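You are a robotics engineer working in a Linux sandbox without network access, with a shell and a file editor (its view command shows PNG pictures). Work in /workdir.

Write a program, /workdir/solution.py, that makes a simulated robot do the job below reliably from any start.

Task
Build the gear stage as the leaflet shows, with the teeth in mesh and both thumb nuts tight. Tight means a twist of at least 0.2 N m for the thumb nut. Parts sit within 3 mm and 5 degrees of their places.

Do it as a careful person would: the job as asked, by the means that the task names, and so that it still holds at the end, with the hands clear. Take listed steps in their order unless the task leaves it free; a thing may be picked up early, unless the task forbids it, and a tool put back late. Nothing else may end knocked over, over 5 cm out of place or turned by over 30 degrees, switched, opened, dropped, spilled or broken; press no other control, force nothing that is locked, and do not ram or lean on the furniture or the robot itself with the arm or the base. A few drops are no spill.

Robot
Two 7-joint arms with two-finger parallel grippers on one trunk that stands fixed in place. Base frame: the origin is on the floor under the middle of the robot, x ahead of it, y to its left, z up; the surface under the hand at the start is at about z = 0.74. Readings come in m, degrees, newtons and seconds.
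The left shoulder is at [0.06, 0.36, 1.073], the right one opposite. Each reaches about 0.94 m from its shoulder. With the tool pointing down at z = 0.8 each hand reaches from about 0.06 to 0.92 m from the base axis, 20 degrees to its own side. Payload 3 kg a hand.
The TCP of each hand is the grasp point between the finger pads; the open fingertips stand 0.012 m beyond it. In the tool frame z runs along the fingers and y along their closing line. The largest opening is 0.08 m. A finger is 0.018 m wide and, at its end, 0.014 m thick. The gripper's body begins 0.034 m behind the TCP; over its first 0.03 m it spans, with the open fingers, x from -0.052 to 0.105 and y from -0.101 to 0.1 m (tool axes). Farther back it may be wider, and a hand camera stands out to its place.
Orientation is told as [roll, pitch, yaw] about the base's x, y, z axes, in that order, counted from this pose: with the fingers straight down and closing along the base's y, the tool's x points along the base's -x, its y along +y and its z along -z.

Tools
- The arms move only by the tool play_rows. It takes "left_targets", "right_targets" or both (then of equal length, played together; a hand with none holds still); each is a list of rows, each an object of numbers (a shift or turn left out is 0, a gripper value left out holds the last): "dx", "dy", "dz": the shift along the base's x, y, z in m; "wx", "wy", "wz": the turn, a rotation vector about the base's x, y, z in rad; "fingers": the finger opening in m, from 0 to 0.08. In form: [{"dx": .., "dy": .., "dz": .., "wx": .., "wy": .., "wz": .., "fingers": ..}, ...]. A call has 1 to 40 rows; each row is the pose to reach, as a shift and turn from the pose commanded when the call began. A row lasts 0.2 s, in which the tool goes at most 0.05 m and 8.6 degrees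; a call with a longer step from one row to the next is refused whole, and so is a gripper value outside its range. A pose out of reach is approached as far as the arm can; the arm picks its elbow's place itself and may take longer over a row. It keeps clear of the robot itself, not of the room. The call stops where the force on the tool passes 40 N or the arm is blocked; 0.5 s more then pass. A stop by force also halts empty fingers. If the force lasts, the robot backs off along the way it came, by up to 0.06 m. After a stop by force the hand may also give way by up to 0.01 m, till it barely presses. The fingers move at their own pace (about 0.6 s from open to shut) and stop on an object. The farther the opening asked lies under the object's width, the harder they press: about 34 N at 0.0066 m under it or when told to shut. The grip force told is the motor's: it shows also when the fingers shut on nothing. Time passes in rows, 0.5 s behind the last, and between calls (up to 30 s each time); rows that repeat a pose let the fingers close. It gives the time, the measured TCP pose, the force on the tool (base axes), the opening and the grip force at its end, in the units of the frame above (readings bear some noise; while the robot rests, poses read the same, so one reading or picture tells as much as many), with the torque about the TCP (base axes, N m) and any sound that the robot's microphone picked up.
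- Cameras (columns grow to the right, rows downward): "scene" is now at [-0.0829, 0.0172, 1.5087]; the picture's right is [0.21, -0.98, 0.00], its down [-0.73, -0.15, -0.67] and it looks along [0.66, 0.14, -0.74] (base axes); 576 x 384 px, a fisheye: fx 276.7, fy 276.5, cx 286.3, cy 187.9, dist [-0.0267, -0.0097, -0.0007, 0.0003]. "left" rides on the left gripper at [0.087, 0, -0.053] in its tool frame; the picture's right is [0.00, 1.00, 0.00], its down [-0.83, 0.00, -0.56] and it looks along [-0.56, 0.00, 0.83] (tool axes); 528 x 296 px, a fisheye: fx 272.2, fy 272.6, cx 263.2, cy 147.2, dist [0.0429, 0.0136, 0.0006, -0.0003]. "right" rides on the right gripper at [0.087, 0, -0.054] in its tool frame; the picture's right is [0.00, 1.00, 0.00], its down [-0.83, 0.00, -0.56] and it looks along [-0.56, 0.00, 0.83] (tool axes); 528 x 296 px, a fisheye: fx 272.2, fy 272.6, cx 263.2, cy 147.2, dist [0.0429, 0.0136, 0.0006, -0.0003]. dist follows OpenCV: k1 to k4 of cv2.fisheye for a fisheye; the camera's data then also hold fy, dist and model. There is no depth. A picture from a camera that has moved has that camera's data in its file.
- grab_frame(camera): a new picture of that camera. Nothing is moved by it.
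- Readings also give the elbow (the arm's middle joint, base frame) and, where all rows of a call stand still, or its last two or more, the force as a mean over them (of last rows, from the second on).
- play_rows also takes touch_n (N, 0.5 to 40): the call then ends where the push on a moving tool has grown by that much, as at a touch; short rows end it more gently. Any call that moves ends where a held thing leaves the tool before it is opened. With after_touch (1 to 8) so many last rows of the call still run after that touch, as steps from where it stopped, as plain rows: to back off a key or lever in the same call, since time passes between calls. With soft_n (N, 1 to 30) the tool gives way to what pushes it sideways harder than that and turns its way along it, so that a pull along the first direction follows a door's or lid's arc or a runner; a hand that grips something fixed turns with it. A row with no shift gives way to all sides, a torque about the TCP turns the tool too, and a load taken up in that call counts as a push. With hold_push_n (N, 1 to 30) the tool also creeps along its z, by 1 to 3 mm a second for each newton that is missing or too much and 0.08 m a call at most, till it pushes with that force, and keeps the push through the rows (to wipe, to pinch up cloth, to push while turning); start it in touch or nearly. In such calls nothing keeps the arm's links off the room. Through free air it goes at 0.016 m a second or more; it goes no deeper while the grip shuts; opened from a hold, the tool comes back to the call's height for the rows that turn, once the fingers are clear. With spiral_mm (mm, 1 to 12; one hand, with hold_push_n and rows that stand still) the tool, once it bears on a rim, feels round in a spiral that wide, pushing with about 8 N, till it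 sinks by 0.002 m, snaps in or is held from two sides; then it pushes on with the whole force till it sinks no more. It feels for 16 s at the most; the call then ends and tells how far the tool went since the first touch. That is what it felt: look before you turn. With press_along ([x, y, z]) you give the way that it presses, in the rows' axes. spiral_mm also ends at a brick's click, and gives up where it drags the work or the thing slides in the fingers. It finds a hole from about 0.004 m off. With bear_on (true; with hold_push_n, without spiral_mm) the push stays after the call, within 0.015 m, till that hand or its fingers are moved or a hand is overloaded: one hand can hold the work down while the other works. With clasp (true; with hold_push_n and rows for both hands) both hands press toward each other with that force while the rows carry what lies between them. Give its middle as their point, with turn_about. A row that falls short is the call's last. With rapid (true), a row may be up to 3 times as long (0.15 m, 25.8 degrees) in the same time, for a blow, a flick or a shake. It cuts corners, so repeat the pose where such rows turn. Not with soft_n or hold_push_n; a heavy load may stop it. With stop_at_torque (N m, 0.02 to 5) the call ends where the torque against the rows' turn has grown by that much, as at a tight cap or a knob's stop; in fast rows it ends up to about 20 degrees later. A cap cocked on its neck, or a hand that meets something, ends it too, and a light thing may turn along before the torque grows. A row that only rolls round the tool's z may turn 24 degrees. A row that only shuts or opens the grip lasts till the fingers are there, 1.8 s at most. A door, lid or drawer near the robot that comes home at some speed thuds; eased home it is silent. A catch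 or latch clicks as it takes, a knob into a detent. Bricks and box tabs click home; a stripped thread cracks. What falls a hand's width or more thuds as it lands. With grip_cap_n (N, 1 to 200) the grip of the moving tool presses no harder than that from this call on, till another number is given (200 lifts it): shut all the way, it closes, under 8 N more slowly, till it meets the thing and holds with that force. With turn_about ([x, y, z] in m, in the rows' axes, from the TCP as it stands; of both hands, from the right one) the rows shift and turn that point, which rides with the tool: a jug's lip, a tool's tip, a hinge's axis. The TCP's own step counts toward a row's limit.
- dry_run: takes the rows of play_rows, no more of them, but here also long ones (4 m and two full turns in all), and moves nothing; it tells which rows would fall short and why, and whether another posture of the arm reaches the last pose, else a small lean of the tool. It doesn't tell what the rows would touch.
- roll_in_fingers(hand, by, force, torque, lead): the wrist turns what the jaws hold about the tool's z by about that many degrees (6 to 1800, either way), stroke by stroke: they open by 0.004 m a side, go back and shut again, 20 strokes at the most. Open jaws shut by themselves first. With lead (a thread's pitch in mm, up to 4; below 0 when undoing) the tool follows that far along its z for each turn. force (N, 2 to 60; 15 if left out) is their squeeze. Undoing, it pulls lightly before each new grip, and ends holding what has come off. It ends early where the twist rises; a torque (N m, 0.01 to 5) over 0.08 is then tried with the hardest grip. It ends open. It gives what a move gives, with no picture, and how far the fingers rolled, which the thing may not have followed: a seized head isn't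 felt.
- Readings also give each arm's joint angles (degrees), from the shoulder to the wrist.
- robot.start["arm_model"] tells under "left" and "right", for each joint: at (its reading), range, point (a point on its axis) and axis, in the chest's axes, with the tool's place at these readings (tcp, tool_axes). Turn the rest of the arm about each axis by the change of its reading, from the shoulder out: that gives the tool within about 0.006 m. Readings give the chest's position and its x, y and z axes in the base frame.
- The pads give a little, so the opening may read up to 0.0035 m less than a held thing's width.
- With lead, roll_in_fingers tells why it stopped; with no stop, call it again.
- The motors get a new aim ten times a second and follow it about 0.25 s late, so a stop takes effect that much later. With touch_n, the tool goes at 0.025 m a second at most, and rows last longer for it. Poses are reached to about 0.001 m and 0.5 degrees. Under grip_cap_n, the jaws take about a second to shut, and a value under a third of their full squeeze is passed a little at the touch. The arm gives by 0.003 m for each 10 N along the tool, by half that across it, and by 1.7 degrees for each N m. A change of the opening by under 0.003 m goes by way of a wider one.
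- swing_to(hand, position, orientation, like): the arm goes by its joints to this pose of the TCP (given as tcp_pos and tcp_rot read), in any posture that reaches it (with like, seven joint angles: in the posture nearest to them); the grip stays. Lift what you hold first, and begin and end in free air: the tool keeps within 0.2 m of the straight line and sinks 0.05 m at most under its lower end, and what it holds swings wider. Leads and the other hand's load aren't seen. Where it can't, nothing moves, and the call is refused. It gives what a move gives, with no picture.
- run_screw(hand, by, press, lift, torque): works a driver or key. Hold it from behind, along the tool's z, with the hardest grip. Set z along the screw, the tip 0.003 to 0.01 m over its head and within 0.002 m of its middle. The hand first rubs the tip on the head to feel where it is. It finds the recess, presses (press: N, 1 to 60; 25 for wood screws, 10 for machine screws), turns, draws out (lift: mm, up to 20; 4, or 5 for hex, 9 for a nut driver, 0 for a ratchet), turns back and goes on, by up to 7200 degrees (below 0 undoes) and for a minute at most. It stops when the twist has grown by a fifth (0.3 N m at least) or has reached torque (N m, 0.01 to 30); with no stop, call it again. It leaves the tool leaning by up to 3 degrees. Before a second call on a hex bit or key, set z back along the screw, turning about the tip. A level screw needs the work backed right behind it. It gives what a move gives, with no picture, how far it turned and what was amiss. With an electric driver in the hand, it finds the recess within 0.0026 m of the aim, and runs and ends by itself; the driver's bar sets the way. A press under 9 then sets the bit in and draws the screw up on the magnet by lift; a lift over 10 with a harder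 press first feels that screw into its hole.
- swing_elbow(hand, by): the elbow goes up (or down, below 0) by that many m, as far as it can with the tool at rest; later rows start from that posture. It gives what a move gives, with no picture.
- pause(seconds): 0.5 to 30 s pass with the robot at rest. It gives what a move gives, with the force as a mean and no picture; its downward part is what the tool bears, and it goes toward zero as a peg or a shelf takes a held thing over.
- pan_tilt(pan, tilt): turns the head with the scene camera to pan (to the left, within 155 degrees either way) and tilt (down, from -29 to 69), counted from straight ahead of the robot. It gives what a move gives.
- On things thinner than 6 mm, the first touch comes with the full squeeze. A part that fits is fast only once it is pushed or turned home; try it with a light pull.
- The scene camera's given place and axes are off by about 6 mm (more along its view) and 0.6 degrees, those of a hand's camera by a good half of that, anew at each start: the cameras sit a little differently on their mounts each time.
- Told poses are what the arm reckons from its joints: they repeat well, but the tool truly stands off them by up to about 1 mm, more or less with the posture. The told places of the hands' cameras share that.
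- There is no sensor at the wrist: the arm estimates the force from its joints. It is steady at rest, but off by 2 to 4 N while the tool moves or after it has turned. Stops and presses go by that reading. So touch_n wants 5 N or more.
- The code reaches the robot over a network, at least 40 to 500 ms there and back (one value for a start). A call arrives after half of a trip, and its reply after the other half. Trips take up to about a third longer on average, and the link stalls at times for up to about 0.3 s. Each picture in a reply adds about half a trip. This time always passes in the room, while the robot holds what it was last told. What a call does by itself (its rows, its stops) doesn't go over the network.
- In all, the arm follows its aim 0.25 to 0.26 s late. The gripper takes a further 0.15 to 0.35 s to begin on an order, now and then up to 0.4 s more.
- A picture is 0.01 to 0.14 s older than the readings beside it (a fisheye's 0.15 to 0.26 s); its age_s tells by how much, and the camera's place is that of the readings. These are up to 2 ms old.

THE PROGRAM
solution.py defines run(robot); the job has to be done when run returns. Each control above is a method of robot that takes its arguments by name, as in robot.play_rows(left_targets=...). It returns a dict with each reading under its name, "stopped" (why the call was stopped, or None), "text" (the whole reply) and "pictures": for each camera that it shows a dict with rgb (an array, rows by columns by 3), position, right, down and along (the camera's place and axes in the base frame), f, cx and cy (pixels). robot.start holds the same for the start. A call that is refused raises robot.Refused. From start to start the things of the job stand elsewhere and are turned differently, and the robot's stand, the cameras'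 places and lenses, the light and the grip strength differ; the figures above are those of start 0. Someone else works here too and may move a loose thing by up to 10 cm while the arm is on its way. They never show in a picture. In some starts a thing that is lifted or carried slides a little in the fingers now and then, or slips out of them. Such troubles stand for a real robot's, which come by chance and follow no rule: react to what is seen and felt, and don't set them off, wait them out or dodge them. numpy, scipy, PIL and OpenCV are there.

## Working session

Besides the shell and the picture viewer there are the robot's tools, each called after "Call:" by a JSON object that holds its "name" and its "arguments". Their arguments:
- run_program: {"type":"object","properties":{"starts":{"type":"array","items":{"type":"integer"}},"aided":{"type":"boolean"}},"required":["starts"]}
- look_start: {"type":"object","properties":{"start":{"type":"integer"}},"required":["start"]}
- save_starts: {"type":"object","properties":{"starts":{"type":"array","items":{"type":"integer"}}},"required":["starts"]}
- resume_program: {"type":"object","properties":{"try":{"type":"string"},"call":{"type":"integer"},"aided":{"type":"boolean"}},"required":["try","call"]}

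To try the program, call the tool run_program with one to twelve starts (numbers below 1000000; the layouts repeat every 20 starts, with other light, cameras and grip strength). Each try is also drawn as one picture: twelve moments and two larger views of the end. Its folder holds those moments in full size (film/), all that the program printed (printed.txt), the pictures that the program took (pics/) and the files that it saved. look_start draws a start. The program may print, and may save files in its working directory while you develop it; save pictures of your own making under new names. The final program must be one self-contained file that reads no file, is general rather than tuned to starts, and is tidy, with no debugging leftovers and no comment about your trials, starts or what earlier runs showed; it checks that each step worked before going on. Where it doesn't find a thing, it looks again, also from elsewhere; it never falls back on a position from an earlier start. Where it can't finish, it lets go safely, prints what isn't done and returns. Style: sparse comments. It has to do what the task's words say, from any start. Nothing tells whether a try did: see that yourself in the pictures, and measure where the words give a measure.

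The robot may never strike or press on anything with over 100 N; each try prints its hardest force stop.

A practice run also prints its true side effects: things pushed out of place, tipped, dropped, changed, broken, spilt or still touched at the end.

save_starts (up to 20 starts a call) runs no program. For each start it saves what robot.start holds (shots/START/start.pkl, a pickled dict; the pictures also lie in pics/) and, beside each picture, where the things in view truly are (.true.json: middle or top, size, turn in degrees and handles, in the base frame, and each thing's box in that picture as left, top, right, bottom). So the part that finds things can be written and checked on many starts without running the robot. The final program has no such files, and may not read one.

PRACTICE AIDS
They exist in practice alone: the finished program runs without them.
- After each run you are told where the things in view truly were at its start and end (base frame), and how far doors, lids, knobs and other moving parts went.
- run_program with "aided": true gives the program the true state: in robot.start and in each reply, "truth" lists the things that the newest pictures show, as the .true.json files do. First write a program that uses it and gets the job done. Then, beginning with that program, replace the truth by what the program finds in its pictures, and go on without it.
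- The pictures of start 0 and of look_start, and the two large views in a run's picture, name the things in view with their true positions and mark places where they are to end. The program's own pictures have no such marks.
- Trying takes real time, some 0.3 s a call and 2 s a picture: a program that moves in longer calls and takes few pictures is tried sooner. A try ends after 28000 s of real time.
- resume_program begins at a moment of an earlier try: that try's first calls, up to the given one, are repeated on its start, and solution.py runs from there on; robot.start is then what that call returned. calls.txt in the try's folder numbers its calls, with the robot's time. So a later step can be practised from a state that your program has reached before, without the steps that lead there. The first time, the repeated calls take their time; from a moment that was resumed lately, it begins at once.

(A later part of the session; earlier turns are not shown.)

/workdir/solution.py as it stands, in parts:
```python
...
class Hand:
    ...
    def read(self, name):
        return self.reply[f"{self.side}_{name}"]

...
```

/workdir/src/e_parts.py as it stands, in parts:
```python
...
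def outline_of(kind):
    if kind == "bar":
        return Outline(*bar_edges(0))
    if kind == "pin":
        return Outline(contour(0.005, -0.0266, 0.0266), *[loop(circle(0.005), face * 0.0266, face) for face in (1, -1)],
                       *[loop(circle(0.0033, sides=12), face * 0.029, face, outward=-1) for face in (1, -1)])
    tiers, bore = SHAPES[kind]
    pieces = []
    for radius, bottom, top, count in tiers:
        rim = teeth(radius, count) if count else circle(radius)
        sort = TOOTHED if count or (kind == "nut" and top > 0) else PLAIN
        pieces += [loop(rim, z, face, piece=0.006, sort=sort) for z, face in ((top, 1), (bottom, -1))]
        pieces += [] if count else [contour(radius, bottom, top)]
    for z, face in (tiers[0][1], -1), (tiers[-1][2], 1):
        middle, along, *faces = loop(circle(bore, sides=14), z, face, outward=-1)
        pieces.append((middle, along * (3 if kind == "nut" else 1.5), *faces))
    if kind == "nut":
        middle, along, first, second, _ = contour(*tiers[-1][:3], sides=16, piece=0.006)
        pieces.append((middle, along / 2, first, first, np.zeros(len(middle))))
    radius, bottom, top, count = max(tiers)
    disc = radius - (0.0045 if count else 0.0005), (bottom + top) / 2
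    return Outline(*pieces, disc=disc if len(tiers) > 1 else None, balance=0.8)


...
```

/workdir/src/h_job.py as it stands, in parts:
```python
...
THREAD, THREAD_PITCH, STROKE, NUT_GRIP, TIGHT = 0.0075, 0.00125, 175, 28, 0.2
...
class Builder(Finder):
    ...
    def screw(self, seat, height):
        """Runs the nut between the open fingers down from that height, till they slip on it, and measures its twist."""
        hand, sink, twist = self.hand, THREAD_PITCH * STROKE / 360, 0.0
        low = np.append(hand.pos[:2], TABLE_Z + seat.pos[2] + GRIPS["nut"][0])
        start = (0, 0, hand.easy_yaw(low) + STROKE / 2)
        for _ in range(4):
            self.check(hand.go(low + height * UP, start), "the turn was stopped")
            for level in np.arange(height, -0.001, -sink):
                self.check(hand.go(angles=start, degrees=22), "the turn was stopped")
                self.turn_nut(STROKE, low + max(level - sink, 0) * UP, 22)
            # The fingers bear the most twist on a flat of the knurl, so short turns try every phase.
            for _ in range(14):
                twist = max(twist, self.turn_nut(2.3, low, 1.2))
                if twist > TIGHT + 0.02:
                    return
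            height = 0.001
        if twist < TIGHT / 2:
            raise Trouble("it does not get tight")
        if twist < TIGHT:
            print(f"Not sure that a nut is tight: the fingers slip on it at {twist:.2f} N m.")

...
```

Call:
{"name": "run_program", "arguments": {"starts": [124,126,128,129,131,135], "aided": true}}

```text
start 124: the program ran to its end; ended at 687 s after 433 calls; force stops 0; side effects: none; picture: runs/044_start124/film.png
truly, at the start (base frame, m): axle pin middle [0.54, 0.09, 0.778], turned -90.0 degrees; axle pin middle [0.54, 0.14, 0.778], turned -90.0 degrees; axle pin middle [0.54, 0.19, 0.778], turned -90.0 degrees; brass pinion middle [0.432, -0.242, 0.754], turned -80.0 degrees; double gear middle [0.448, 0.25, 0.757], turned 164.0 degrees; output gear middle [0.48, -0.418, 0.756], turned -19.0 degrees; short spacer middle [0.285, -0.128, 0.745], turned 63.0 degrees; short spacer middle [0.492, -0.181, 0.754], turned 102.0 degrees; long spacer middle [0.627, 0.183, 0.751], turned 68.0 degrees; bridge bar middle [0.535, -0.08, 0.765], turned -90.0 degrees; thumb nut middle [0.327, -0.177, 0.757], turned -179.0 degrees; thumb nut middle [0.572, -0.22, 0.757], turned -7.0 degrees; gear stage leaflet middle [0.725, -0.203, 0.873], turned -88.0 degrees; gear plate middle [0.405, -0.08, 0.79], turned -90.0 degrees; gear kit board middle [0.455, -0.08, 0.754], turned -90.0 degrees
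truly, at the end (base frame, m): axle pin middle [0.405, -0.038, 0.792], turned -90.0 degrees; axle pin middle [0.405, -0.08, 0.792], turned -120.0 degrees; axle pin middle [0.405, -0.123, 0.792], turned -91.0 degrees; brass pinion middle [0.405, -0.038, 0.782], turned -100.0 degrees; double gear middle [0.405, -0.081, 0.787], turned 135.0 degrees; output gear middle [0.405, -0.122, 0.798], turned -22.0 degrees; long spacer middle [0.405, -0.038, 0.798], turned 52.0 degrees; bridge bar middle [0.404, -0.081, 0.814], turned -90.0 degrees; thumb nut middle [0.405, -0.168, 0.833], turned -179.0 degrees; thumb nut middle [0.405, 0.008, 0.833], turned 12.0 degrees
(drop short spacer)
short spacer: the short spacer is not in the fingers
(drop nut)
nut: the nut is not in the fingers
(drop nut)
nut: the nut is not in the fingers
The gear stage is built.
t 687 calls 433 pics 109 cpu 75 mem 615

start 126: the program ran to its end; ended at 717 s after 451 calls; force stops 0; side effects: none; picture: runs/044_start126/film.png
truly, at the start (base frame, m): axle pin middle [0.59, 0.04, 0.778], turned -90.0 degrees; axle pin middle [0.59, 0.09, 0.778], turned -90.0 degrees; axle pin middle [0.59, 0.14, 0.778], turned -90.0 degrees; brass pinion middle [0.42, 0.193, 0.753], turned 136.0 degrees; double gear middle [0.669, 0.169, 0.755], turned -41.0 degrees; output gear middle [0.478, -0.364, 0.759], turned -46.0 degrees; short spacer middle [0.386, -0.063, 0.754], turned 54.0 degrees; short spacer middle [0.539, -0.234, 0.754], turned 158.0 degrees; long spacer middle [0.674, -0.028, 0.748], turned -91.0 degrees; bridge bar middle [0.585, -0.13, 0.765], turned -90.0 degrees; thumb nut middle [0.637, -0.35, 0.757], turned -7.0 degrees; thumb nut middle [0.354, -0.267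, 0.75], turned 46.0 degrees; gear plate middle [0.455, -0.13, 0.79], turned -90.0 degrees; gear kit board middle [0.505, -0.13, 0.754], turned -90.0 degrees; gear stage leaflet middle [0.821, -0.133, 0.873], turned -83.0 degrees
truly, at the end (base frame, m): axle pin middle [0.455, -0.087, 0.792], turned -90.0 degrees; axle pin middle [0.455, -0.13, 0.792], turned -120.0 degrees; axle pin middle [0.455, -0.172, 0.792], turned -179.0 degrees; brass pinion middle [0.455, -0.088, 0.782], turned 156.0 degrees; double gear middle [0.455, -0.13, 0.787], turned 20.0 degrees; output gear middle [0.455, -0.172, 0.798], turned -29.0 degrees; short spacer middle [0.455, -0.13, 0.803], turned 54.0 degrees; long spacer middle [0.455, -0.088, 0.798], turned -38.0 degrees; bridge bar middle [0.455, -0.129, 0.814], turned -90.0 degrees; thumb nut middle [0.455, -0.218, 0.833], turned -12.0 degrees; thumb nut middle [0.455, -0.042, 0.833], turned 47.0 degrees
(drop short spacer)
short spacer: the short spacer is not in the fingers
(drop nut)
nut: the nut is not in the fingers
(drop nut)
nut: the nut is not in the fingers
The gear stage is built.
t 717 calls 451 pics 111 cpu 73 mem 609

start 128: the program ran to its end; ended at 962 s after 522 calls; force stops 0; side effects: none; picture: runs/044_start128/film.png
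truly, at the start (base frame, m): axle pin middle [0.64, 0.09, 0.778], turned -90.0 degrees; axle pin middle [0.64, 0.14, 0.778], turned -90.0 degrees; axle pin middle [0.64, 0.19, 0.778], turned -90.0 degrees; brass pinion middle [0.389, 0.048, 0.745], turned 30.0 degrees; double gear middle [0.466, 0.193, 0.759], turned 45.0 degrees; output gear middle [0.396, -0.346, 0.756], turned -55.0 degrees; short spacer middle [0.376, -0.061, 0.745], turned 153.0 degrees; short spacer middle [0.512, -0.372, 0.754], turned 147.0 degrees; long spacer middle [0.596, 0.041, 0.76], turned -84.0 degrees; bridge bar middle [0.635, -0.08, 0.765], turned -90.0 degrees; thumb nut middle [0.705, -0.059, 0.75], turned -79.0 degrees; thumb nut middle [0.547, -0.301, 0.757], turned 122.0 degrees; gear plate middle [0.505, -0.08, 0.79], turned -90.0 degrees; gear kit board middle [0.555, -0.08, 0.754], turned -90.0 degrees; gear stage leaflet middle [0.875, -0.141, 0.873], turned -98.0 degrees
truly, at the end (base frame, m): axle pin middle [0.505, -0.038, 0.792], turned -91.0 degrees; axle pin middle [0.505, -0.08, 0.792], turned -119.0 degrees; axle pin middle [0.505, -0.122, 0.792], turned -90.0 degrees; brass pinion middle [0.505, -0.038, 0.782], turned 79.0 degrees; double gear middle [0.505, -0.08, 0.787], turned 19.0 degrees; output gear middle [0.505, -0.122, 0.798], turned -82.0 degrees; short spacer middle [0.505, -0.08, 0.803], turned 148.0 degrees; long spacer middle [0.505, -0.038, 0.798], turned -101.0 degrees; bridge bar middle [0.505, -0.079, 0.814], turned -90.0 degrees; thumb nut middle [0.505, -0.168, 0.833], turned -62.0 degrees; thumb nut middle [0.505, 0.008, 0.833], turned -82.0 degrees
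pinion: the pinion is not in the fingers
(drop short spacer)
short spacer: the short spacer is not in the fingers
double gear: the double gear is not in the fingers
(drop nut)
nut: the nut is not in the fingers
(drop nut)
nut: the nut is not in the fingers
The gear stage is built.
t 961 calls 522 pics 125 cpu 82 mem 613

start 129: the program ran to its end; ended at 790 s after 461 calls; force stops 0; side effects: none; picture: runs/044_start129/film.png
truly, at the start (base frame, m): axle pin middle [0.54, 0.19, 0.778], turned -90.0 degrees; axle pin middle [0.54, 0.24, 0.778], turned -90.0 degrees; axle pin middle [0.54, 0.29, 0.778], turned -90.0 degrees; brass pinion middle [0.289, 0.152, 0.745], turned -64.0 degrees; double gear middle [0.685, 0.267, 0.75], turned 10.0 degrees; output gear middle [0.361, -0.229, 0.759], turned 69.0 degrees; short spacer middle [0.569, -0.257, 0.754], turned -14.0 degrees; short spacer middle [0.494, -0.297, 0.754], turned -117.0 degrees; long spacer middle [0.275, -0.124, 0.751], turned -93.0 degrees; bridge bar middle [0.535, 0.02, 0.765], turned -90.0 degrees; thumb nut middle [0.333, -0.042, 0.757], turned 151.0 degrees; thumb nut middle [0.494, -0.345, 0.748], turned -167.0 degrees; gear stage leaflet middle [0.775, -0.021, 0.873], turned -98.0 degrees; gear kit board middle [0.455, 0.02, 0.754], turned -90.0 degrees; gear plate middle [0.405, 0.02, 0.79], turned -90.0 degrees
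truly, at the end (base frame, m): axle pin middle [0.405, 0.063, 0.792], turned -104.0 degrees; axle pin middle [0.405, 0.02, 0.792], turned -119.0 degrees; axle pin middle [0.405, -0.022, 0.792], turned -85.0 degrees; brass pinion middle [0.405, 0.063, 0.782], turned -6.0 degrees; double gear middle [0.405, 0.02, 0.787], turned 9.0 degrees; output gear middle [0.405, -0.022, 0.798], turned 105.0 degrees; long spacer middle [0.405, 0.063, 0.798], turned -21.0 degrees; bridge bar middle [0.405, 0.021, 0.814], turned -90.0 degrees; thumb nut middle [0.405, -0.068, 0.833], turned 146.0 degrees; thumb nut middle [0.405, 0.108, 0.833], turned -166.0 degrees
(drop pinion)
pinion: the pinion is not in the fingers
double gear: the double gear is not in the fingers
(drop nut)
nut: the nut is not in the fingers
(drop nut)
nut: the nut is not in the fingers
nut: the fingers met something on their way down
The gear stage is built.
t 790 calls 461 pics 120 cpu 97 mem 599

start 131: the program ran to its end; ended at 691 s after 414 calls; force stops 0; side effects: none; picture: runs/044_start131/film.png
truly, at the start (base frame, m): axle pin middle [0.69, 0.19, 0.778], turned -90.0 degrees; axle pin middle [0.69, 0.24, 0.778], turned -90.0 degrees; axle pin middle [0.69, 0.29, 0.778], turned -90.0 degrees; brass pinion middle [0.621, 0.333, 0.754], turned 25.0 degrees; double gear middle [0.468, 0.051, 0.759], turned 86.0 degrees; output gear middle [0.679, -0.151, 0.759], turned -56.0 degrees; short spacer middle [0.607, -0.285, 0.754], turned 23.0 degrees; short spacer middle [0.436, -0.045, 0.745], turned -91.0 degrees; long spacer middle [0.765, -0.035, 0.748], turned -90.0 degrees; bridge bar middle [0.685, 0.02, 0.765], turned -90.0 degrees; thumb nut middle [0.701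, -0.24, 0.757], turned 91.0 degrees; thumb nut middle [0.564, -0.339, 0.748], turned -149.0 degrees; gear plate middle [0.555, 0.02, 0.79], turned -90.0 degrees; gear kit board middle [0.605, 0.02, 0.754], turned -90.0 degrees
truly, at the end (base frame, m): axle pin middle [0.555, 0.063, 0.792], turned -105.0 degrees; axle pin middle [0.555, 0.02, 0.792], turned -120.0 degrees; axle pin middle [0.555, -0.022, 0.792], turned -88.0 degrees; brass pinion middle [0.555, 0.063, 0.782], turned 8.0 degrees; double gear middle [0.555, 0.02, 0.787], turned 56.0 degrees; output gear middle [0.555, -0.022, 0.798], turned -36.0 degrees; short spacer middle [0.555, 0.021, 0.803], turned 23.0 degrees; short spacer middle [0.555, -0.022, 0.782], turned -121.0 degrees; long spacer middle [0.554, 0.063, 0.798], turned -98.0 degrees; bridge bar middle [0.555, 0.021, 0.814], turned -90.0 degrees; thumb nut middle [0.555, 0.108, 0.833], turned 105.0 degrees; thumb nut middle [0.555, -0.068, 0.833], turned -149.0 degrees
(drop pinion)
pinion: the pinion is not in the fingers
(drop short spacer)
short spacer: the short spacer is not in the fingers
(drop nut)
nut: the nut is not in the fingers
nut: the nut is not in the fingers
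The gear stage is built.
t 691 calls 414 pics 110 cpu 68 mem 596

start 135: the program ran to its end; ended at 991 s after 575 calls; force stops 0; side effects: none; picture: runs/044_start135/film.png
truly, at the start (base frame, m): axle pin middle [0.54, 0.09, 0.778], turned -90.0 degrees; axle pin middle [0.54, 0.14, 0.778], turned -90.0 degrees; axle pin middle [0.54, 0.19, 0.778], turned -90.0 degrees; brass pinion middle [0.504, -0.163, 0.754], turned 110.0 degrees; double gear middle [0.709, 0.231, 0.75], turned 153.0 degrees; output gear middle [0.3, -0.257, 0.756], turned -16.0 degrees; short spacer middle [0.611, -0.32, 0.748], turned 86.0 degrees; short spacer middle [0.618, -0.148, 0.745], turned -152.0 degrees; long spacer middle [0.306, -0.08, 0.751], turned -7.0 degrees; bridge bar middle [0.535, -0.08, 0.765], turned -90.0 degrees; thumb nut middle [0.38, -0.399, 0.757], turned -126.0 degrees; thumb nut middle [0.581, -0.415, 0.753], turned 17.0 degrees; gear kit board middle [0.455, -0.08, 0.754], turned -90.0 degrees; gear plate middle [0.405, -0.08, 0.79], turned -90.0 degrees; gear stage leaflet middle [0.774, -0.121, 0.873], turned -91.0 degrees
truly, at the end (base frame, m): axle pin middle [0.405, -0.038, 0.792], turned -90.0 degrees; axle pin middle [0.405, -0.08, 0.792], turned -113.0 degrees; axle pin middle [0.405, -0.122, 0.792], turned -90.0 degrees; brass pinion middle [0.405, -0.038, 0.782], turned 166.0 degrees; double gear middle [0.405, -0.08, 0.787], turned 131.0 degrees; output gear middle [0.405, -0.122, 0.798], turned -73.0 degrees; short spacer middle [0.405, -0.08, 0.803], turned 141.0 degrees; long spacer middle [0.405, -0.038, 0.798], turned 126.0 degrees; bridge bar middle [0.405, -0.079, 0.814], turned -90.0 degrees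; thumb nut middle [0.405, -0.168, 0.833], turned -102.0 degrees; thumb nut middle [0.405, 0.008, 0.833], turned -136.0 degrees
(drop pinion)
pinion: the pinion is not in the fingers
(drop nut)
nut: the nut is not in the fingers
(drop nut)
nut: the nut is not in the fingers
nut: the nut is not in the fingers
nut: the nut is not in the fingers
The gear stage is built.
t 991 calls 575 pics 138 cpu 92 mem 613
```

```bash
cd /workdir; cp -r src tmp/src_ctx12b; ./build.sh final; cat src/a_geom.py; sed -n 70,99p src/b_room.py; sed -n 50,98p src/d_kit.py; grep -n "#" solution.py; awk 'length>132' solution.py | wc -l; grep -n -E "open\(|pickle|truth|import " solution.py
```

```text
1928 solution.py
"""Builds the gear stage of the leaflet: pins, gears, spacers, bridge bar and thumb nuts."""
import collections
import copy
import functools
import itertools

import cv2
import numpy as np
from scipy import ndimage
from scipy.spatial.transform import Rotation

UP = np.array([0.0, 0.0, 1.0])
TOOL_DOWN = np.diag([-1.0, 1.0, -1.0])
CAMERA_PLACE = (0.0866, 0.0, -0.0535)

# The kit as it is laid out: origin on the table under the middle of the gear plate, y toward the motor label.
TABLE_Z, TABLE_X, TABLE_HALF = 0.74, 0.19, (0.35, 0.7)
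BOARD_TOP, PLATE_RIM, PLATE_TOP, BUSH_TOP, SHOULDER, STUD_TOP = 0.009, 0.021, 0.023, 0.037, 0.070, 0.092
PIN_TOP, HOLDER_TOP, BAR_REST = 0.081, 0.029, 0.021
BOARD_X, BOARD_HALF, PLATE_HALF = 0.05, (0.14, 0.32), (0.042, 0.108)
AXLES = {"motor": 0.042, "middle": 0.0, "output": -0.042}
STUDS = (0.088, -0.088)
LABEL, LETTERING = (-0.0318, 0.0435), (-0.07, 0.26)
HOLDERS = [(0.135, 0.17), (0.135, 0.22), (0.135, 0.27)]
BAR_X, BAR_HALF = 0.13, (0.014, 0.106, 0.004)
LEAFLET_HALF, LEAFLET_LENGTH, LEAFLET_LEAN, LEAFLET_MARGIN = 0.21, 0.302, np.radians(29), 0.005

# Round parts as tiers of (radius, bottom, top, teeth) about their middle, and the radius of the bore.
SHAPES = {
    "pin": ([(0.005, -0.029, 0.029, 0)], 0.0),
    "pinion": ([(0.016, -0.005, 0.005, 14)], 0.0052),
    "double gear": ([(0.030, -0.0105, -0.0005, 28), (0.016, -0.0005, 0.0105, 14)], 0.0052),
    "output gear": ([(0.030, -0.0105, -0.0005, 28), (0.0115, -0.0005, 0.0105, 0)], 0.0052),
    "short spacer": ([(0.009, -0.0055, 0.0055, 0)], 0.0054),
    "long spacer": ([(0.009, -0.011, 0.011, 0)], 0.0054),
    "nut": ([(0.0087, -0.008, -0.003, 0), (0.0128, -0.003, 0.008, 0)], 0.0041),
}

# For a hold from above: the height of the TCP over the part's middle, and the width between the pads.
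GRIPS = {"pin": (0.016, 0.010), "pinion": (0.0085, 0.032), "double gear": (0.013, 0.032), "output gear": (0.013, 0.023),
         "short spacer": (0.008, 0.018), "long spacer": (0.0065, 0.018), "nut": (0.0075, 0.0256), "bar": (0.006, 0.028)}

# Colours as ranges of log(red / green), log(blue / green) and green.
STEEL, BLACK = ((-0.12, 0.13), (-0.22, 0.12), (45, 255)), ((-0.15, 0.15), (-0.2, 0.2), (0, 78))
COLOURS = {
    "pin": STEEL, "nut": STEEL, "short spacer": BLACK, "long spacer": BLACK,
    "pinion": ((0.0, 0.6), (-1.8, -0.5), (10, 255)),
    "double gear": ((-0.1, 0.15), (-0.3, 0.05), (55, 255)),
    "output gear": ((-1.4, -0.36), (0.33, 1.4), (0, 255)),
    "bar": ((0.55, 1.6), (-1.8, -0.25), (0, 255)),
    "board": ((-0.36, -0.08), (0.0, 0.26), (40, 180)),
}


def unit(v):
    v = np.asarray(v, float)
    return v / (np.linalg.norm(v, axis=-1, keepdims=True) + 1e-12)


def turn(rotvec):
    return Rotation.from_rotvec(rotvec).as_matrix()


def yawed(degrees):
    return turn(np.multiply.outer(np.radians(degrees), UP))


def tool_axes(angles):
    """Tool axes for (roll, pitch, yaw) in degrees."""
    return Rotation.from_euler("xyz", angles, degrees=True).as_matrix() @ TOOL_DOWN


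def lean_of(axis):
    return np.degrees(np.arccos(np.clip(axis[..., 2], -1, 1)))


def axes_along(z):
    """Right-handed axes whose third is z and whose second is level."""
    y = unit(np.cross(UP, z)) if abs(z[2]) < 0.99999 else np.array([0.0, 1.0, 0.0])
    return np.column_stack([np.cross(y, z), y, z])


def grid(middle, half, step=0.004):
    x, y = np.meshgrid(*(np.arange(-h, h + step / 2, step) for h in np.broadcast_to(half, 2)))
    return np.column_stack([x.ravel(), y.ravel()]) + middle[:2]


def raised(xy, z):
    return np.column_stack([xy, np.full(len(xy), z)])


class Frame:
    """A place with axes, or a stack of them."""

    def __init__(self, pos, axes=np.eye(3)):
        self.pos, self.axes = np.array(pos, float), np.array(axes, float)

    def __getitem__(self, index):
        return Frame(self.pos[index], self.axes[index])

    def out(self, points):
        moved = np.asarray(points, float) @ self.axes.swapaxes(-1, -2)
        return moved + (self.pos if self.pos.ndim == 1 else self.pos[:, None])

    def into(self, points):
        return (np.asarray(points, float) - self.pos) @ self.axes

    def times(self, other):
        return Frame(self.pos + (self.axes @ other.pos[..., None])[..., 0], self.axes @ other.axes)

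    def inverse(self):
        back = self.axes.swapaxes(-1, -2)
        return Frame(-(back @ self.pos[..., None])[..., 0], back)

    def nudged(self, change):
        """Shifted and turned by (x, y, z, rotation vector), both along the outer axes."""
        change = np.asarray(change, float)
        return Frame(self.pos + change[..., :3], turn(change[..., 3:6]) @ self.axes)

    @property
    def axis(self):
        return self.axes[..., 2]

    @property
    def yaw(self):
        return float(np.degrees(np.arctan2(self.axes[1, 0], self.axes[0, 0])))
def body_skin(spacing):
    """Points on the gripper's body, its camera and the wrist, in the tool frame."""
    camera = box_skin((-0.0135, -0.021, -0.0135), (0.0135, 0.021, 0.0135), spacing) @ turn((0, np.radians(-34), 0)).T
    lump = box_skin((0.0, -0.025, -0.16), (0.10, 0.025, -0.112), 0.015) @ yawed(135).T
    return np.vstack([
        box_skin((-0.022, -0.102, -0.042), (0.022, 0.102, -0.036), spacing),
        box_skin((-0.028, -0.104, -0.125), (0.028, 0.104, -0.046), 2 * spacing),
        box_skin((-0.053, -0.019, -0.086), (-0.03, 0.019, -0.045), spacing),
        box_skin((0.03, -0.006, -0.10), (0.08, 0.006, -0.068), spacing),
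        camera + (0.094, 0, -0.068), lump,
        round_skin(0.05, -0.16, -0.10, 0.015), round_skin(0.068, -0.29, -0.165, 0.02)])


def finger_skin(narrow, wide):
    """Points on the room that the fingers sweep between two openings."""
    a, b = narrow / 2, wide / 2
    one = np.vstack([box_skin((-0.009, a, -0.009), (0.009, b + 0.0145, 0.012), 0.003),
                     box_skin((-0.0105, a + 0.004, -0.022), (0.0105, b + 0.021, -0.011), 0.004),
                     box_skin((-0.0105, a + 0.004, -0.037), (0.0105, b + 0.027, -0.022), 0.004)])
    return np.vstack([one, one * (1, -1, 1)])


BODY, COARSE_BODY = body_skin(0.004), body_skin(0.008)


def clearance(points, solids, enough=0.05):
    middle = points.mean(0)
    spread = np.linalg.norm(points - middle, axis=1).max()
    near = [s for s in solids if s.distance(middle) < spread + enough]
    return min([enough] + [s.distance(points).min() for s in near])

def sharpen(score, spread, blurs=(4, 1.5, 0), rounds=14, crowd=48):
    """Climbs on ever sharper edges; score takes the parameters and the blur."""
    best, value, spread = None, 0.0, np.array(spread, float)
    for blur in blurs:
        best, value = climb(lambda p: score(p, blur), spread, rounds * (1 if blur else 2), crowd, best)
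        spread *= 0.35
    return best, value


def borne_out(outline, views, frames, blur, mounts=None):
    found, due = np.sum([outline.agreement(v, frames, blur, mounts and v.tool.times(mounts)) for v in views], 0)
    return found / (due + 200)


def fit_level(outline, views, frame, spread):
    """Shifts and turns a frame on the table till the edges fit; returns the score and the frame."""
    best, value = sharpen(lambda p, blur: borne_out(outline, views, frame.nudged(p), blur), spread * LEVEL)
    return value, frame.nudged(best)


def locate(outline, probes, views, middle, half):
    """Finds a large thing on the table by its colours and then by its edges; returns a score and its frame."""
    def tinted(frames):
        total = 0.0
        for colour, points, weights in probes:
            tint, seen, _ = sum(v.at(v.colour(colour), frames.out(points)) for v in views).T
            total += weights @ (tint / (seen + 0.1)) / weights[weights > 0].sum() / len(probes)
        return total

    xy = raised(grid(middle, half, 0.012), TABLE_Z)
    batches = [Frame(xy, np.tile(yawed(yaw), (len(xy), 1, 1))) for yaw in range(-44, 45, 4)]
    starts = sorted((frames[tinted(frames).argmax()] for frames in batches), key=lambda f: -tinted(f[None])[0])
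    fits = [fit_level(outline, views, start.nudged(climb(lambda p: tinted(start.nudged(p)), 0.006 * LEVEL, 10)[0]), 0.004)
            for start in starts[:4]]
    return max(((value + tinted(frame[None])[0], frame) for value, frame in fits), key=lambda fit: fit[0])


def calibrate(views, kit):
    """Sets the mount of the camera that took the views; returns the score and the kit as its arm sees it."""
    eye, spread = views[0].eye, np.array([0.004] * 3 + [0.007] * 3 + [0.003, 0.003, 0, 0, 0, 0.01])

    def score(p, blur):
        doubt = 1e-4 * ((p[:, :6] / spread[:6]) ** 2).sum(1)
        return borne_out(KIT_OUTLINE, views, kit.nudged(p[:, 6:]), blur, eye.told.nudged(p[:, :6])) - doubt

    best, value = sharpen(score, spread, rounds=20, crowd=64)
    eye.mount = eye.told.nudged(best[:6])
    return value, kit.nudged(best[6:])
16:# The kit as it is laid out: origin on the table under the middle of the gear plate, y toward the motor label.
28:# Round parts as tiers of (radius, bottom, top, teeth) about their middle, and the radius of the bore.
39:# For a hold from above: the height of the TCP over the part's middle, and the width between the pads.
43:# Colours as ranges of log(red / green), log(blue / green) and green.
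592:    # A standing pin mirrors the ground and has no colour of its own.
615:        # A lying pin shows a band of gleams rather than an outline.
694:        # The bar's roll hardly shows, so lying flat is preferred.
733:        # A nut on its side looks much the same at several headings.
963:# How much wider than a part the fingers open, and what each gap costs.
966:# Looks as (slant of the line of sight, pitch of the tool, distance), the best first.
1333:# The leaflet's steps: a kind of part, the places along the plate that take one, and the height of its foot there.
1343:# Sideways shifts with which a part that does not go in feels for its way.
1748:                # Tooth stands on tooth: turn a little, and ease away from the other gear, since the pins have play.
1805:            # The fingers bear the most twist on a flat of the knurl, so short turns try every phase.
1852:            # The twist can shift the plate.
0
2:import collections
3:import copy
4:import functools
5:import itertools
7:import cv2
8:import numpy as np
9:from scipy import ndimage
10:from scipy.spatial.transform import Rotation
```

```bash
cd /workdir; python3 - <<'E'
p='src/h_job.py'; s=open(p).read()
s=s.replace('''                if twist > TIGHT + 0.02:
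                    return
''','''                if twist > TIGHT + 0.02:
                    print(f"A nut is tight, at {twist:.2f} N m.")
                    return
''')
open(p,'w').write(s)
E
./build.sh final; python3 - <<'E'
import ast,re,collections
s=open('solution.py').read(); t=ast.parse(s)
defs=set()
for n in ast.walk(t):
    if isinstance(n,(ast.FunctionDef,ast.ClassDef)): defs.add(n.name)
    if isinstance(n,(ast.Import,ast.ImportFrom)): defs|={a.asname or a.name for a in n.names}
    if isinstance(n,ast.Attribute) and isinstance(n.ctx,ast.Store): defs.add(n.attr)
for n in t.body:
    if isinstance(n,ast.Assign):
        for m in ast.walk(n):
            if isinstance(m,ast.Name) and isinstance(m.ctx,ast.Store): defs.add(m.id)
loads=collections.Counter()
for n in ast.walk(t):
    if isinstance(n,ast.Name) and isinstance(n.ctx,ast.Load): loads[n.id]+=1
    if isinstance(n,ast.Attribute) and isinstance(n.ctx,ast.Load): loads[n.attr]+=1
print([d for d in defs if not loads[d]])
# unused locals / params
for f in ast.walk(t):
    if isinstance(f,ast.FunctionDef):
        st={m.id for m in ast.walk(f) if isinstance(m,ast.Name) and isinstance(m.ctx,ast.Store)}|{a.arg for a in f.args.args}
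        ld={m.id for m in ast.walk(f) if isinstance(m,ast.Name) and isinstance(m.ctx,ast.Load)}
        u=st-ld-{'_','self'}
        if u: print(f.name,u)
# undefined globals
import builtins
alln={m.id for m in ast.walk(t) if isinstance(m,ast.Name) and isinstance(m.ctx,ast.Store)}|defs|{a.arg for f in ast.walk(t) if isinstance(f,(ast.FunctionDef,ast.Lambda)) for a in f.args.args+f.args.kwonlyargs+[x for x in (f.args.vararg,f.args.kwarg) if x]}|{h.name for h in ast.walk(t) if isinstance(h,ast.ExceptHandler)}
print('undefined',{m.id for m in ast.walk(t) if isinstance(m,ast.Name) and isinstance(m.ctx,ast.Load)}-alln-set(dir(builtins)))
E
grep -n ndimage solution.py
```

```text
1929 solution.py
['ndimage', '__getitem__', 'run']
outline_of {'second'}
undefined set()
9:from scipy import ndimage
```

```bash
cd /workdir; sed -i '/^from scipy import ndimage$/d' src/a_geom.py; sed -i 's/middle, along, first, second, _ = contour(\*tiers\[-1\]\[:3\], sides=16, piece=0.006)/middle, along, first, *_ = contour(*tiers[-1][:3], sides=16, piece=0.006)/' src/e_parts.py; ./build.sh final; python3 -c "
import solution; print('ok')"; md5sum solution.py; cp solution.py tmp/final_v1.py
```

```text
1928 solution.py
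ok
04addd9c79275a53a272c81d5c566b7c  solution.py
```

Call:
{"name": "run_program", "arguments": {"starts": [140,141,142,143,144,145]}}

```text
start 140: the program ran to its end; ended at 781 s after 437 calls; force stops 0; side effects: none; picture: runs/045_start140/film.png
truly, at the start (base frame, m): axle pin middle [0.54, 0.14, 0.778], turned -90.0 degrees; axle pin middle [0.54, 0.19, 0.778], turned -90.0 degrees; axle pin middle [0.54, 0.24, 0.778], turned -90.0 degrees; brass pinion middle [0.351, 0.28, 0.754], turned 139.0 degrees; double gear middle [0.421, 0.201, 0.759], turned 89.0 degrees; output gear middle [0.307, -0.209, 0.758], turned -9.0 degrees; short spacer middle [0.282, -0.028, 0.745], turned 114.0 degrees; short spacer middle [0.613, -0.109, 0.745], turned -48.0 degrees; long spacer middle [0.506, 0.152, 0.76], turned -91.0 degrees; bridge bar middle [0.535, -0.03, 0.765], turned -90.0 degrees; thumb nut middle [0.545, -0.168, 0.757], turned 46.0 degrees; thumb nut middle [0.46, -0.336, 0.757], turned 81.0 degrees; gear stage leaflet middle [0.737, -0.019, 0.873], turned -90.0 degrees; gear kit board middle [0.455, -0.03, 0.754], turned -90.0 degrees; gear plate middle [0.405, -0.03, 0.79], turned -90.0 degrees
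truly, at the end (base frame, m): axle pin middle [0.405, 0.012, 0.792], turned -91.0 degrees; axle pin middle [0.404, -0.031, 0.792], turned -121.0 degrees; axle pin middle [0.404, -0.073, 0.792], turned -91.0 degrees; double gear middle [0.404, -0.031, 0.787], turned 77.0 degrees; output gear middle [0.404, -0.073, 0.798], turned -70.0 degrees; bridge bar middle [0.404, -0.031, 0.814], turned -91.0 degrees; thumb nut middle [0.403, -0.119, 0.826], turned 22.0 degrees; thumb nut middle [0.405, 0.057, 0.826], turned 55.0 degrees
A nut is tight, at 0.22 N m.
A nut is tight, at 0.37 N m.
The gear stage is built.

start 141: the program ran to its end; ended at 870 s after 505 calls; force stops 1, the hardest at 40 N; side effects: none; picture: runs/045_start141/film.png
truly, at the start (base frame, m): axle pin middle [0.54, 0.09, 0.778], turned -90.0 degrees; axle pin middle [0.54, 0.14, 0.778], turned -90.0 degrees; axle pin middle [0.54, 0.19, 0.778], turned -90.0 degrees; brass pinion middle [0.581, -0.124, 0.754], turned 164.0 degrees; double gear middle [0.528, 0.335, 0.75], turned 57.0 degrees; output gear middle [0.311, -0.374, 0.759], turned 25.0 degrees; short spacer middle [0.645, -0.318, 0.745], turned -13.0 degrees; short spacer middle [0.543, 0.055, 0.754], turned 39.0 degrees; long spacer middle [0.446, 0.083, 0.76], turned -54.0 degrees; bridge bar middle [0.535, -0.08, 0.765], turned -90.0 degrees; thumb nut middle [0.54, -0.221, 0.757], turned -172.0 degrees; thumb nut middle [0.281, -0.128, 0.748], turned -47.0 degrees; gear stage leaflet middle [0.739, -0.045, 0.873], turned -87.0 degrees; gear kit board middle [0.455, -0.08, 0.754], turned -90.0 degrees; gear plate middle [0.405, -0.08, 0.79], turned -90.0 degrees
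truly, at the end (base frame, m): axle pin middle [0.405, -0.037, 0.792], turned -90.0 degrees; axle pin middle [0.404, -0.079, 0.792], turned -121.0 degrees; axle pin middle [0.404, -0.122, 0.792], turned -90.0 degrees; brass pinion middle [0.405, -0.037, 0.782], turned 102.0 degrees; double gear middle [0.404, -0.08, 0.787], turned 72.0 degrees; output gear middle [0.404, -0.122, 0.798], turned 10.0 degrees; long spacer middle [0.405, -0.037, 0.798], turned -54.0 degrees; bridge bar middle [0.405, -0.079, 0.814], turned -91.0 degrees; thumb nut middle [0.404, -0.168, 0.826], turned 168.0 degrees; thumb nut middle [0.405, 0.008, 0.826], turned -69.0 degrees
pinion: the pinion is not in the fingers
output gear: the way was not free (out of reach)
short spacer: the short spacer is not in the fingers
A nut is tight, at 0.23 N m.
A nut is tight, at 0.31 N m.
The gear stage is built.

start 142: the program ran to its end; ended at 769 s after 467 calls; force stops 0; side effects: none; picture: runs/045_start142/film.png
truly, at the start (base frame, m): axle pin middle [0.69, 0.19, 0.778], turned -90.0 degrees; axle pin middle [0.69, 0.24, 0.778], turned -90.0 degrees; axle pin middle [0.69, 0.29, 0.778], turned -90.0 degrees; brass pinion middle [0.748, -0.056, 0.753], turned -104.0 degrees; double gear middle [0.612, 0.286, 0.759], turned 33.0 degrees; output gear middle [0.482, -0.211, 0.759], turned -40.0 degrees; short spacer middle [0.62, -0.291, 0.754], turned 81.0 degrees; short spacer middle [0.468, -0.005, 0.754], turned -24.0 degrees; long spacer middle [0.735, 0.336, 0.76], turned -17.0 degrees; bridge bar middle [0.685, 0.02, 0.765], turned -90.0 degrees; thumb nut middle [0.741, -0.179, 0.757], turned 175.0 degrees; thumb nut middle [0.456, -0.093, 0.752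], turned -95.0 degrees; gear plate middle [0.555, 0.02, 0.79], turned -90.0 degrees; gear kit board middle [0.605, 0.02, 0.754], turned -90.0 degrees; gear stage leaflet middle [0.913, 0.087, 0.873], turned -79.0 degrees
truly, at the end (base frame, m): axle pin middle [0.555, 0.061, 0.792], turned -106.0 degrees; axle pin middle [0.554, 0.019, 0.792], turned -113.0 degrees; axle pin middle [0.554, -0.023, 0.792], turned -90.0 degrees; brass pinion middle [0.554, 0.061, 0.782], turned -165.0 degrees; double gear middle [0.554, 0.019, 0.787], turned 12.0 degrees; output gear middle [0.554, -0.023, 0.798], turned -26.0 degrees; short spacer middle [0.554, 0.019, 0.803], turned 80.0 degrees; long spacer middle [0.555, 0.061, 0.798], turned -36.0 degrees; bridge bar middle [0.554, 0.018, 0.814], turned -91.0 degrees; thumb nut middle [0.553, -0.069, 0.826], turned 154.0 degrees; thumb nut middle [0.555, 0.107, 0.826], turned -126.0 degrees
A nut is tight, at 0.23 N m.
A nut is tight, at 0.30 N m.
The gear stage is built.

start 143: the program ran to its end; ended at 837 s after 490 calls; force stops 1, the hardest at 40 N; side effects: none; picture: runs/045_start143/film.png
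truly, at the start (base frame, m): axle pin middle [0.59, 0.04, 0.778], turned -90.0 degrees; axle pin middle [0.59, 0.09, 0.778], turned -90.0 degrees; axle pin middle [0.59, 0.14, 0.778], turned -90.0 degrees; brass pinion middle [0.538, -0.07, 0.754], turned 70.0 degrees; double gear middle [0.555, 0.215, 0.755], turned 137.0 degrees; output gear middle [0.575, -0.314, 0.759], turned 100.0 degrees; short spacer middle [0.635, -0.319, 0.754], turned -40.0 degrees; short spacer middle [0.397, -0.405, 0.754], turned 159.0 degrees; long spacer middle [0.366, -0.088, 0.76], turned -169.0 degrees; bridge bar middle [0.585, -0.13, 0.765], turned -90.0 degrees; thumb nut middle [0.332, -0.22, 0.748], turned 153.0 degrees; thumb nut middle [0.655, -0.119, 0.75], turned 172.0 degrees; gear plate middle [0.455, -0.13, 0.79], turned -90.0 degrees; gear kit board middle [0.505, -0.13, 0.754], turned -90.0 degrees; gear stage leaflet middle [0.799, -0.175, 0.873], turned -87.0 degrees
truly, at the end (base frame, m): axle pin middle [0.453, -0.087, 0.792], turned -89.0 degrees; axle pin middle [0.454, -0.13, 0.792], turned -119.0 degrees; axle pin middle [0.454, -0.172, 0.792], turned -180.0 degrees; brass pinion middle [0.453, -0.088, 0.782], turned 113.0 degrees; double gear middle [0.454, -0.13, 0.787], turned 104.0 degrees; output gear middle [0.454, -0.172, 0.798], turned 162.0 degrees; long spacer middle [0.453, -0.088, 0.798], turned -139.0 degrees; bridge bar middle [0.454, -0.129, 0.814], turned -90.0 degrees; thumb nut middle [0.455, -0.217, 0.826], turned 132.0 degrees; thumb nut middle [0.453, -0.041, 0.826], turned 148.0 degrees
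short spacer: the short spacer is not in the fingers
output gear: the output gear is not in the fingers
A nut is tight, at 0.24 N m.
A nut is tight, at 0.34 N m.
The gear stage is built.

start 144: the program ran to its end; ended at 412 s after 251 calls; force stops 0; side effects: none; picture: runs/045_start144/film.png
truly, at the start (base frame, m): axle pin middle [0.54, 0.09, 0.778], turned -90.0 degrees; axle pin middle [0.54, 0.14, 0.778], turned -90.0 degrees; axle pin middle [0.54, 0.19, 0.778], turned -90.0 degrees; brass pinion middle [0.432, -0.242, 0.754], turned -80.0 degrees; double gear middle [0.448, 0.25, 0.757], turned 164.0 degrees; output gear middle [0.48, -0.418, 0.756], turned -19.0 degrees; short spacer middle [0.285, -0.128, 0.745], turned 63.0 degrees; short spacer middle [0.492, -0.181, 0.754], turned 102.0 degrees; long spacer middle [0.627, 0.183, 0.751], turned 68.0 degrees; bridge bar middle [0.535, -0.08, 0.765], turned -90.0 degrees; thumb nut middle [0.327, -0.177, 0.757], turned -179.0 degrees; thumb nut middle [0.572, -0.22, 0.757], turned -7.0 degrees; gear stage leaflet middle [0.725, -0.203, 0.873], turned -88.0 degrees; gear kit board middle [0.455, -0.08, 0.754], turned -90.0 degrees; gear plate middle [0.405, -0.08, 0.79], turned -90.0 degrees
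truly, at the end (base frame, m): axle pin middle [0.405, -0.038, 0.792], turned -90.0 degrees; axle pin middle [0.405, -0.08, 0.792], turned -120.0 degrees; axle pin middle [0.59, 0.186, 0.754], turned -20.0 degrees; brass pinion middle [0.432, -0.242, 0.754], turned -80.0 degrees; double gear middle [0.448, 0.25, 0.757], turned 164.0 degrees; output gear middle [0.48, -0.418, 0.756], turned -19.0 degrees; short spacer middle [0.285, -0.128, 0.745], turned 63.0 degrees; short spacer middle [0.492, -0.181, 0.754], turned 102.0 degrees; long spacer middle [0.627, 0.183, 0.751], turned 68.0 degrees; bridge bar middle [0.535, -0.08, 0.765], turned -90.0 degrees; thumb nut middle [0.327, -0.177, 0.757], turned -179.0 degrees; thumb nut middle [0.572, -0.22, 0.757], turned -7.0 degrees
pin: the pin is not in the fingers
pin: the pin is not in the fingers
pin: the pin is not in the fingers
pin: the pin is not in the fingers
pin: the pin is not in the fingers
pin: the pin is not in the fingers
pin: the pin is not in the fingers
pin: the pin is not in the fingers
pin: the pin is not in the fingers
pin: the pin is not in the fingers
pin: the pin is not in the fingers
pin: the pin is not in the fingers
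Stopped: the pin would not go in its place. Not in place: pin, pinion, short spacer, double gear, output gear, long spacer, short spacer, bar, nut, nut.

start 145: the program ran to its end; ended at 864 s after 515 calls; force stops 0; side effects: none; picture: runs/045_start145/film.png
truly, at the start (base frame, m): axle pin middle [0.54, 0.19, 0.778], turned -90.0 degrees; axle pin middle [0.54, 0.24, 0.778], turned -90.0 degrees; axle pin middle [0.54, 0.29, 0.778], turned -90.0 degrees; brass pinion middle [0.691, 0.282, 0.745], turned 111.0 degrees; double gear middle [0.42, 0.305, 0.759], turned -116.0 degrees; output gear middle [0.577, -0.291, 0.759], turned -151.0 degrees; short spacer middle [0.482, -0.127, 0.754], turned -135.0 degrees; short spacer middle [0.489, 0.158, 0.754], turned 113.0 degrees; long spacer middle [0.33, 0.31, 0.76], turned -99.0 degrees; bridge bar middle [0.535, 0.02, 0.765], turned -90.0 degrees; thumb nut middle [0.322, -0.189, 0.757], turned 77.0 degrees; thumb nut middle [0.568, -0.138, 0.757], turned 126.0 degrees; gear stage leaflet middle [0.758, 0.013, 0.873], turned -78.0 degrees; gear kit board middle [0.455, 0.02, 0.754], turned -90.0 degrees; gear plate middle [0.405, 0.02, 0.79], turned -90.0 degrees
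truly, at the end (base frame, m): axle pin middle [0.405, 0.063, 0.792], turned -72.0 degrees; axle pin middle [0.404, 0.02, 0.792], turned -91.0 degrees; axle pin middle [0.403, -0.022, 0.792], turned -75.0 degrees; brass pinion middle [0.404, 0.063, 0.782], turned 126.0 degrees; double gear middle [0.404, 0.02, 0.787], turned -97.0 degrees; output gear middle [0.403, -0.022, 0.798], turned -140.0 degrees; long spacer middle [0.404, 0.063, 0.798], turned -99.0 degrees; bridge bar middle [0.405, 0.021, 0.814], turned -91.0 degrees; thumb nut middle [0.402, -0.068, 0.826], turned 54.0 degrees; thumb nut middle [0.405, 0.108, 0.826], turned 104.0 degrees
pin: the pin is not in the fingers
output gear: the output gear is not in the fingers
A nut is tight, at 0.35 N m.
A nut is tight, at 0.31 N m.
The gear stage is built.
```

```bash
cd /workdir; ls runs/045_start144 runs/045_start144/pics | head -30; ls runs/045_start144/pics | wc -l; sed -n 60,130p runs/045_start144/calls.txt | cut -c1-260
```

```text
runs/045_start144:
calls.txt
film
film.png
pics
printed.txt
solution.py

runs/045_start144/pics:
000_left.json
000_left.png
000_right.json
000_right.png
000_scene.json
000_scene.png
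003_left.json
003_left.png
004_right.json
004_right.png
008_right.json
008_right.png
011_right.json
011_right.png
014_right.json
014_right.png
017_right.json
017_right.png
021_right.json
021_right.png
024_right.json
118
60 112.8 s play_rows
61 115.0 s play_rows
62 115.8 s play_rows
63 115.9 s grab_frame
64 117.2 s play_rows
65 119.1 s play_rows
66 119.2 s grab_frame
67 120.4 s play_rows
68 122.7 s play_rows
69 123.9 s play_rows
70 125.2 s play_rows
71 125.3 s grab_frame
72 127.4 s play_rows
73 128.2 s play_rows
74 128.3 s grab_frame
75 131.5 s play_rows
76 131.6 s grab_frame
77 133.5 s play_rows
78 134.3 s play_rows
79 135.6 s play_rows
80 138.4 s play_rows
81 139.6 s play_rows
82 141.0 s play_rows
83 143.4 s play_rows
84 143.6 s grab_frame
85 144.8 s play_rows
86 147.2 s play_rows
87 148.9 s play_rows
88 150.1 s play_rows
89 150.2 s grab_frame
90 152.7 s play_rows
91 153.6 s play_rows
92 153.7 s grab_frame
93 156.8 s play_rows
94 156.9 s grab_frame
95 158.7 s play_rows
96 159.9 s play_rows
97 162.7 s play_rows
98 163.9 s play_rows
99 166.4 s play_rows
100 168.2 s play_rows
101 169.6 s play_rows
102 169.7 s grab_frame
103 172.9 s play_rows
104 173.0 s grab_frame
105 174.8 s play_rows
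106 175.8 s play_rows
107 178.6 s play_rows
108 179.8 s play_rows
109 181.8 s play_rows
110 182.6 s play_rows
111 184.1 s play_rows
112 185.5 s play_rows
113 185.6 s grab_frame
114 188.8 s play_rows
115 188.9 s grab_frame
116 194.4 s play_rows
117 195.4 s play_rows
118 195.5 s grab_frame
119 197.0 s play_rows
120 197.1 s grab_frame
121 201.2 s play_rows
122 202.1 s play_rows
123 202.2 s grab_frame
124 205.7 s play_rows
125 206.5 s play_rows
126 206.7 s grab_frame
127 209.8 s play_rows
128 209.9 s grab_frame
129 213.6 s play_rows
130 214.4 s play_rows
```

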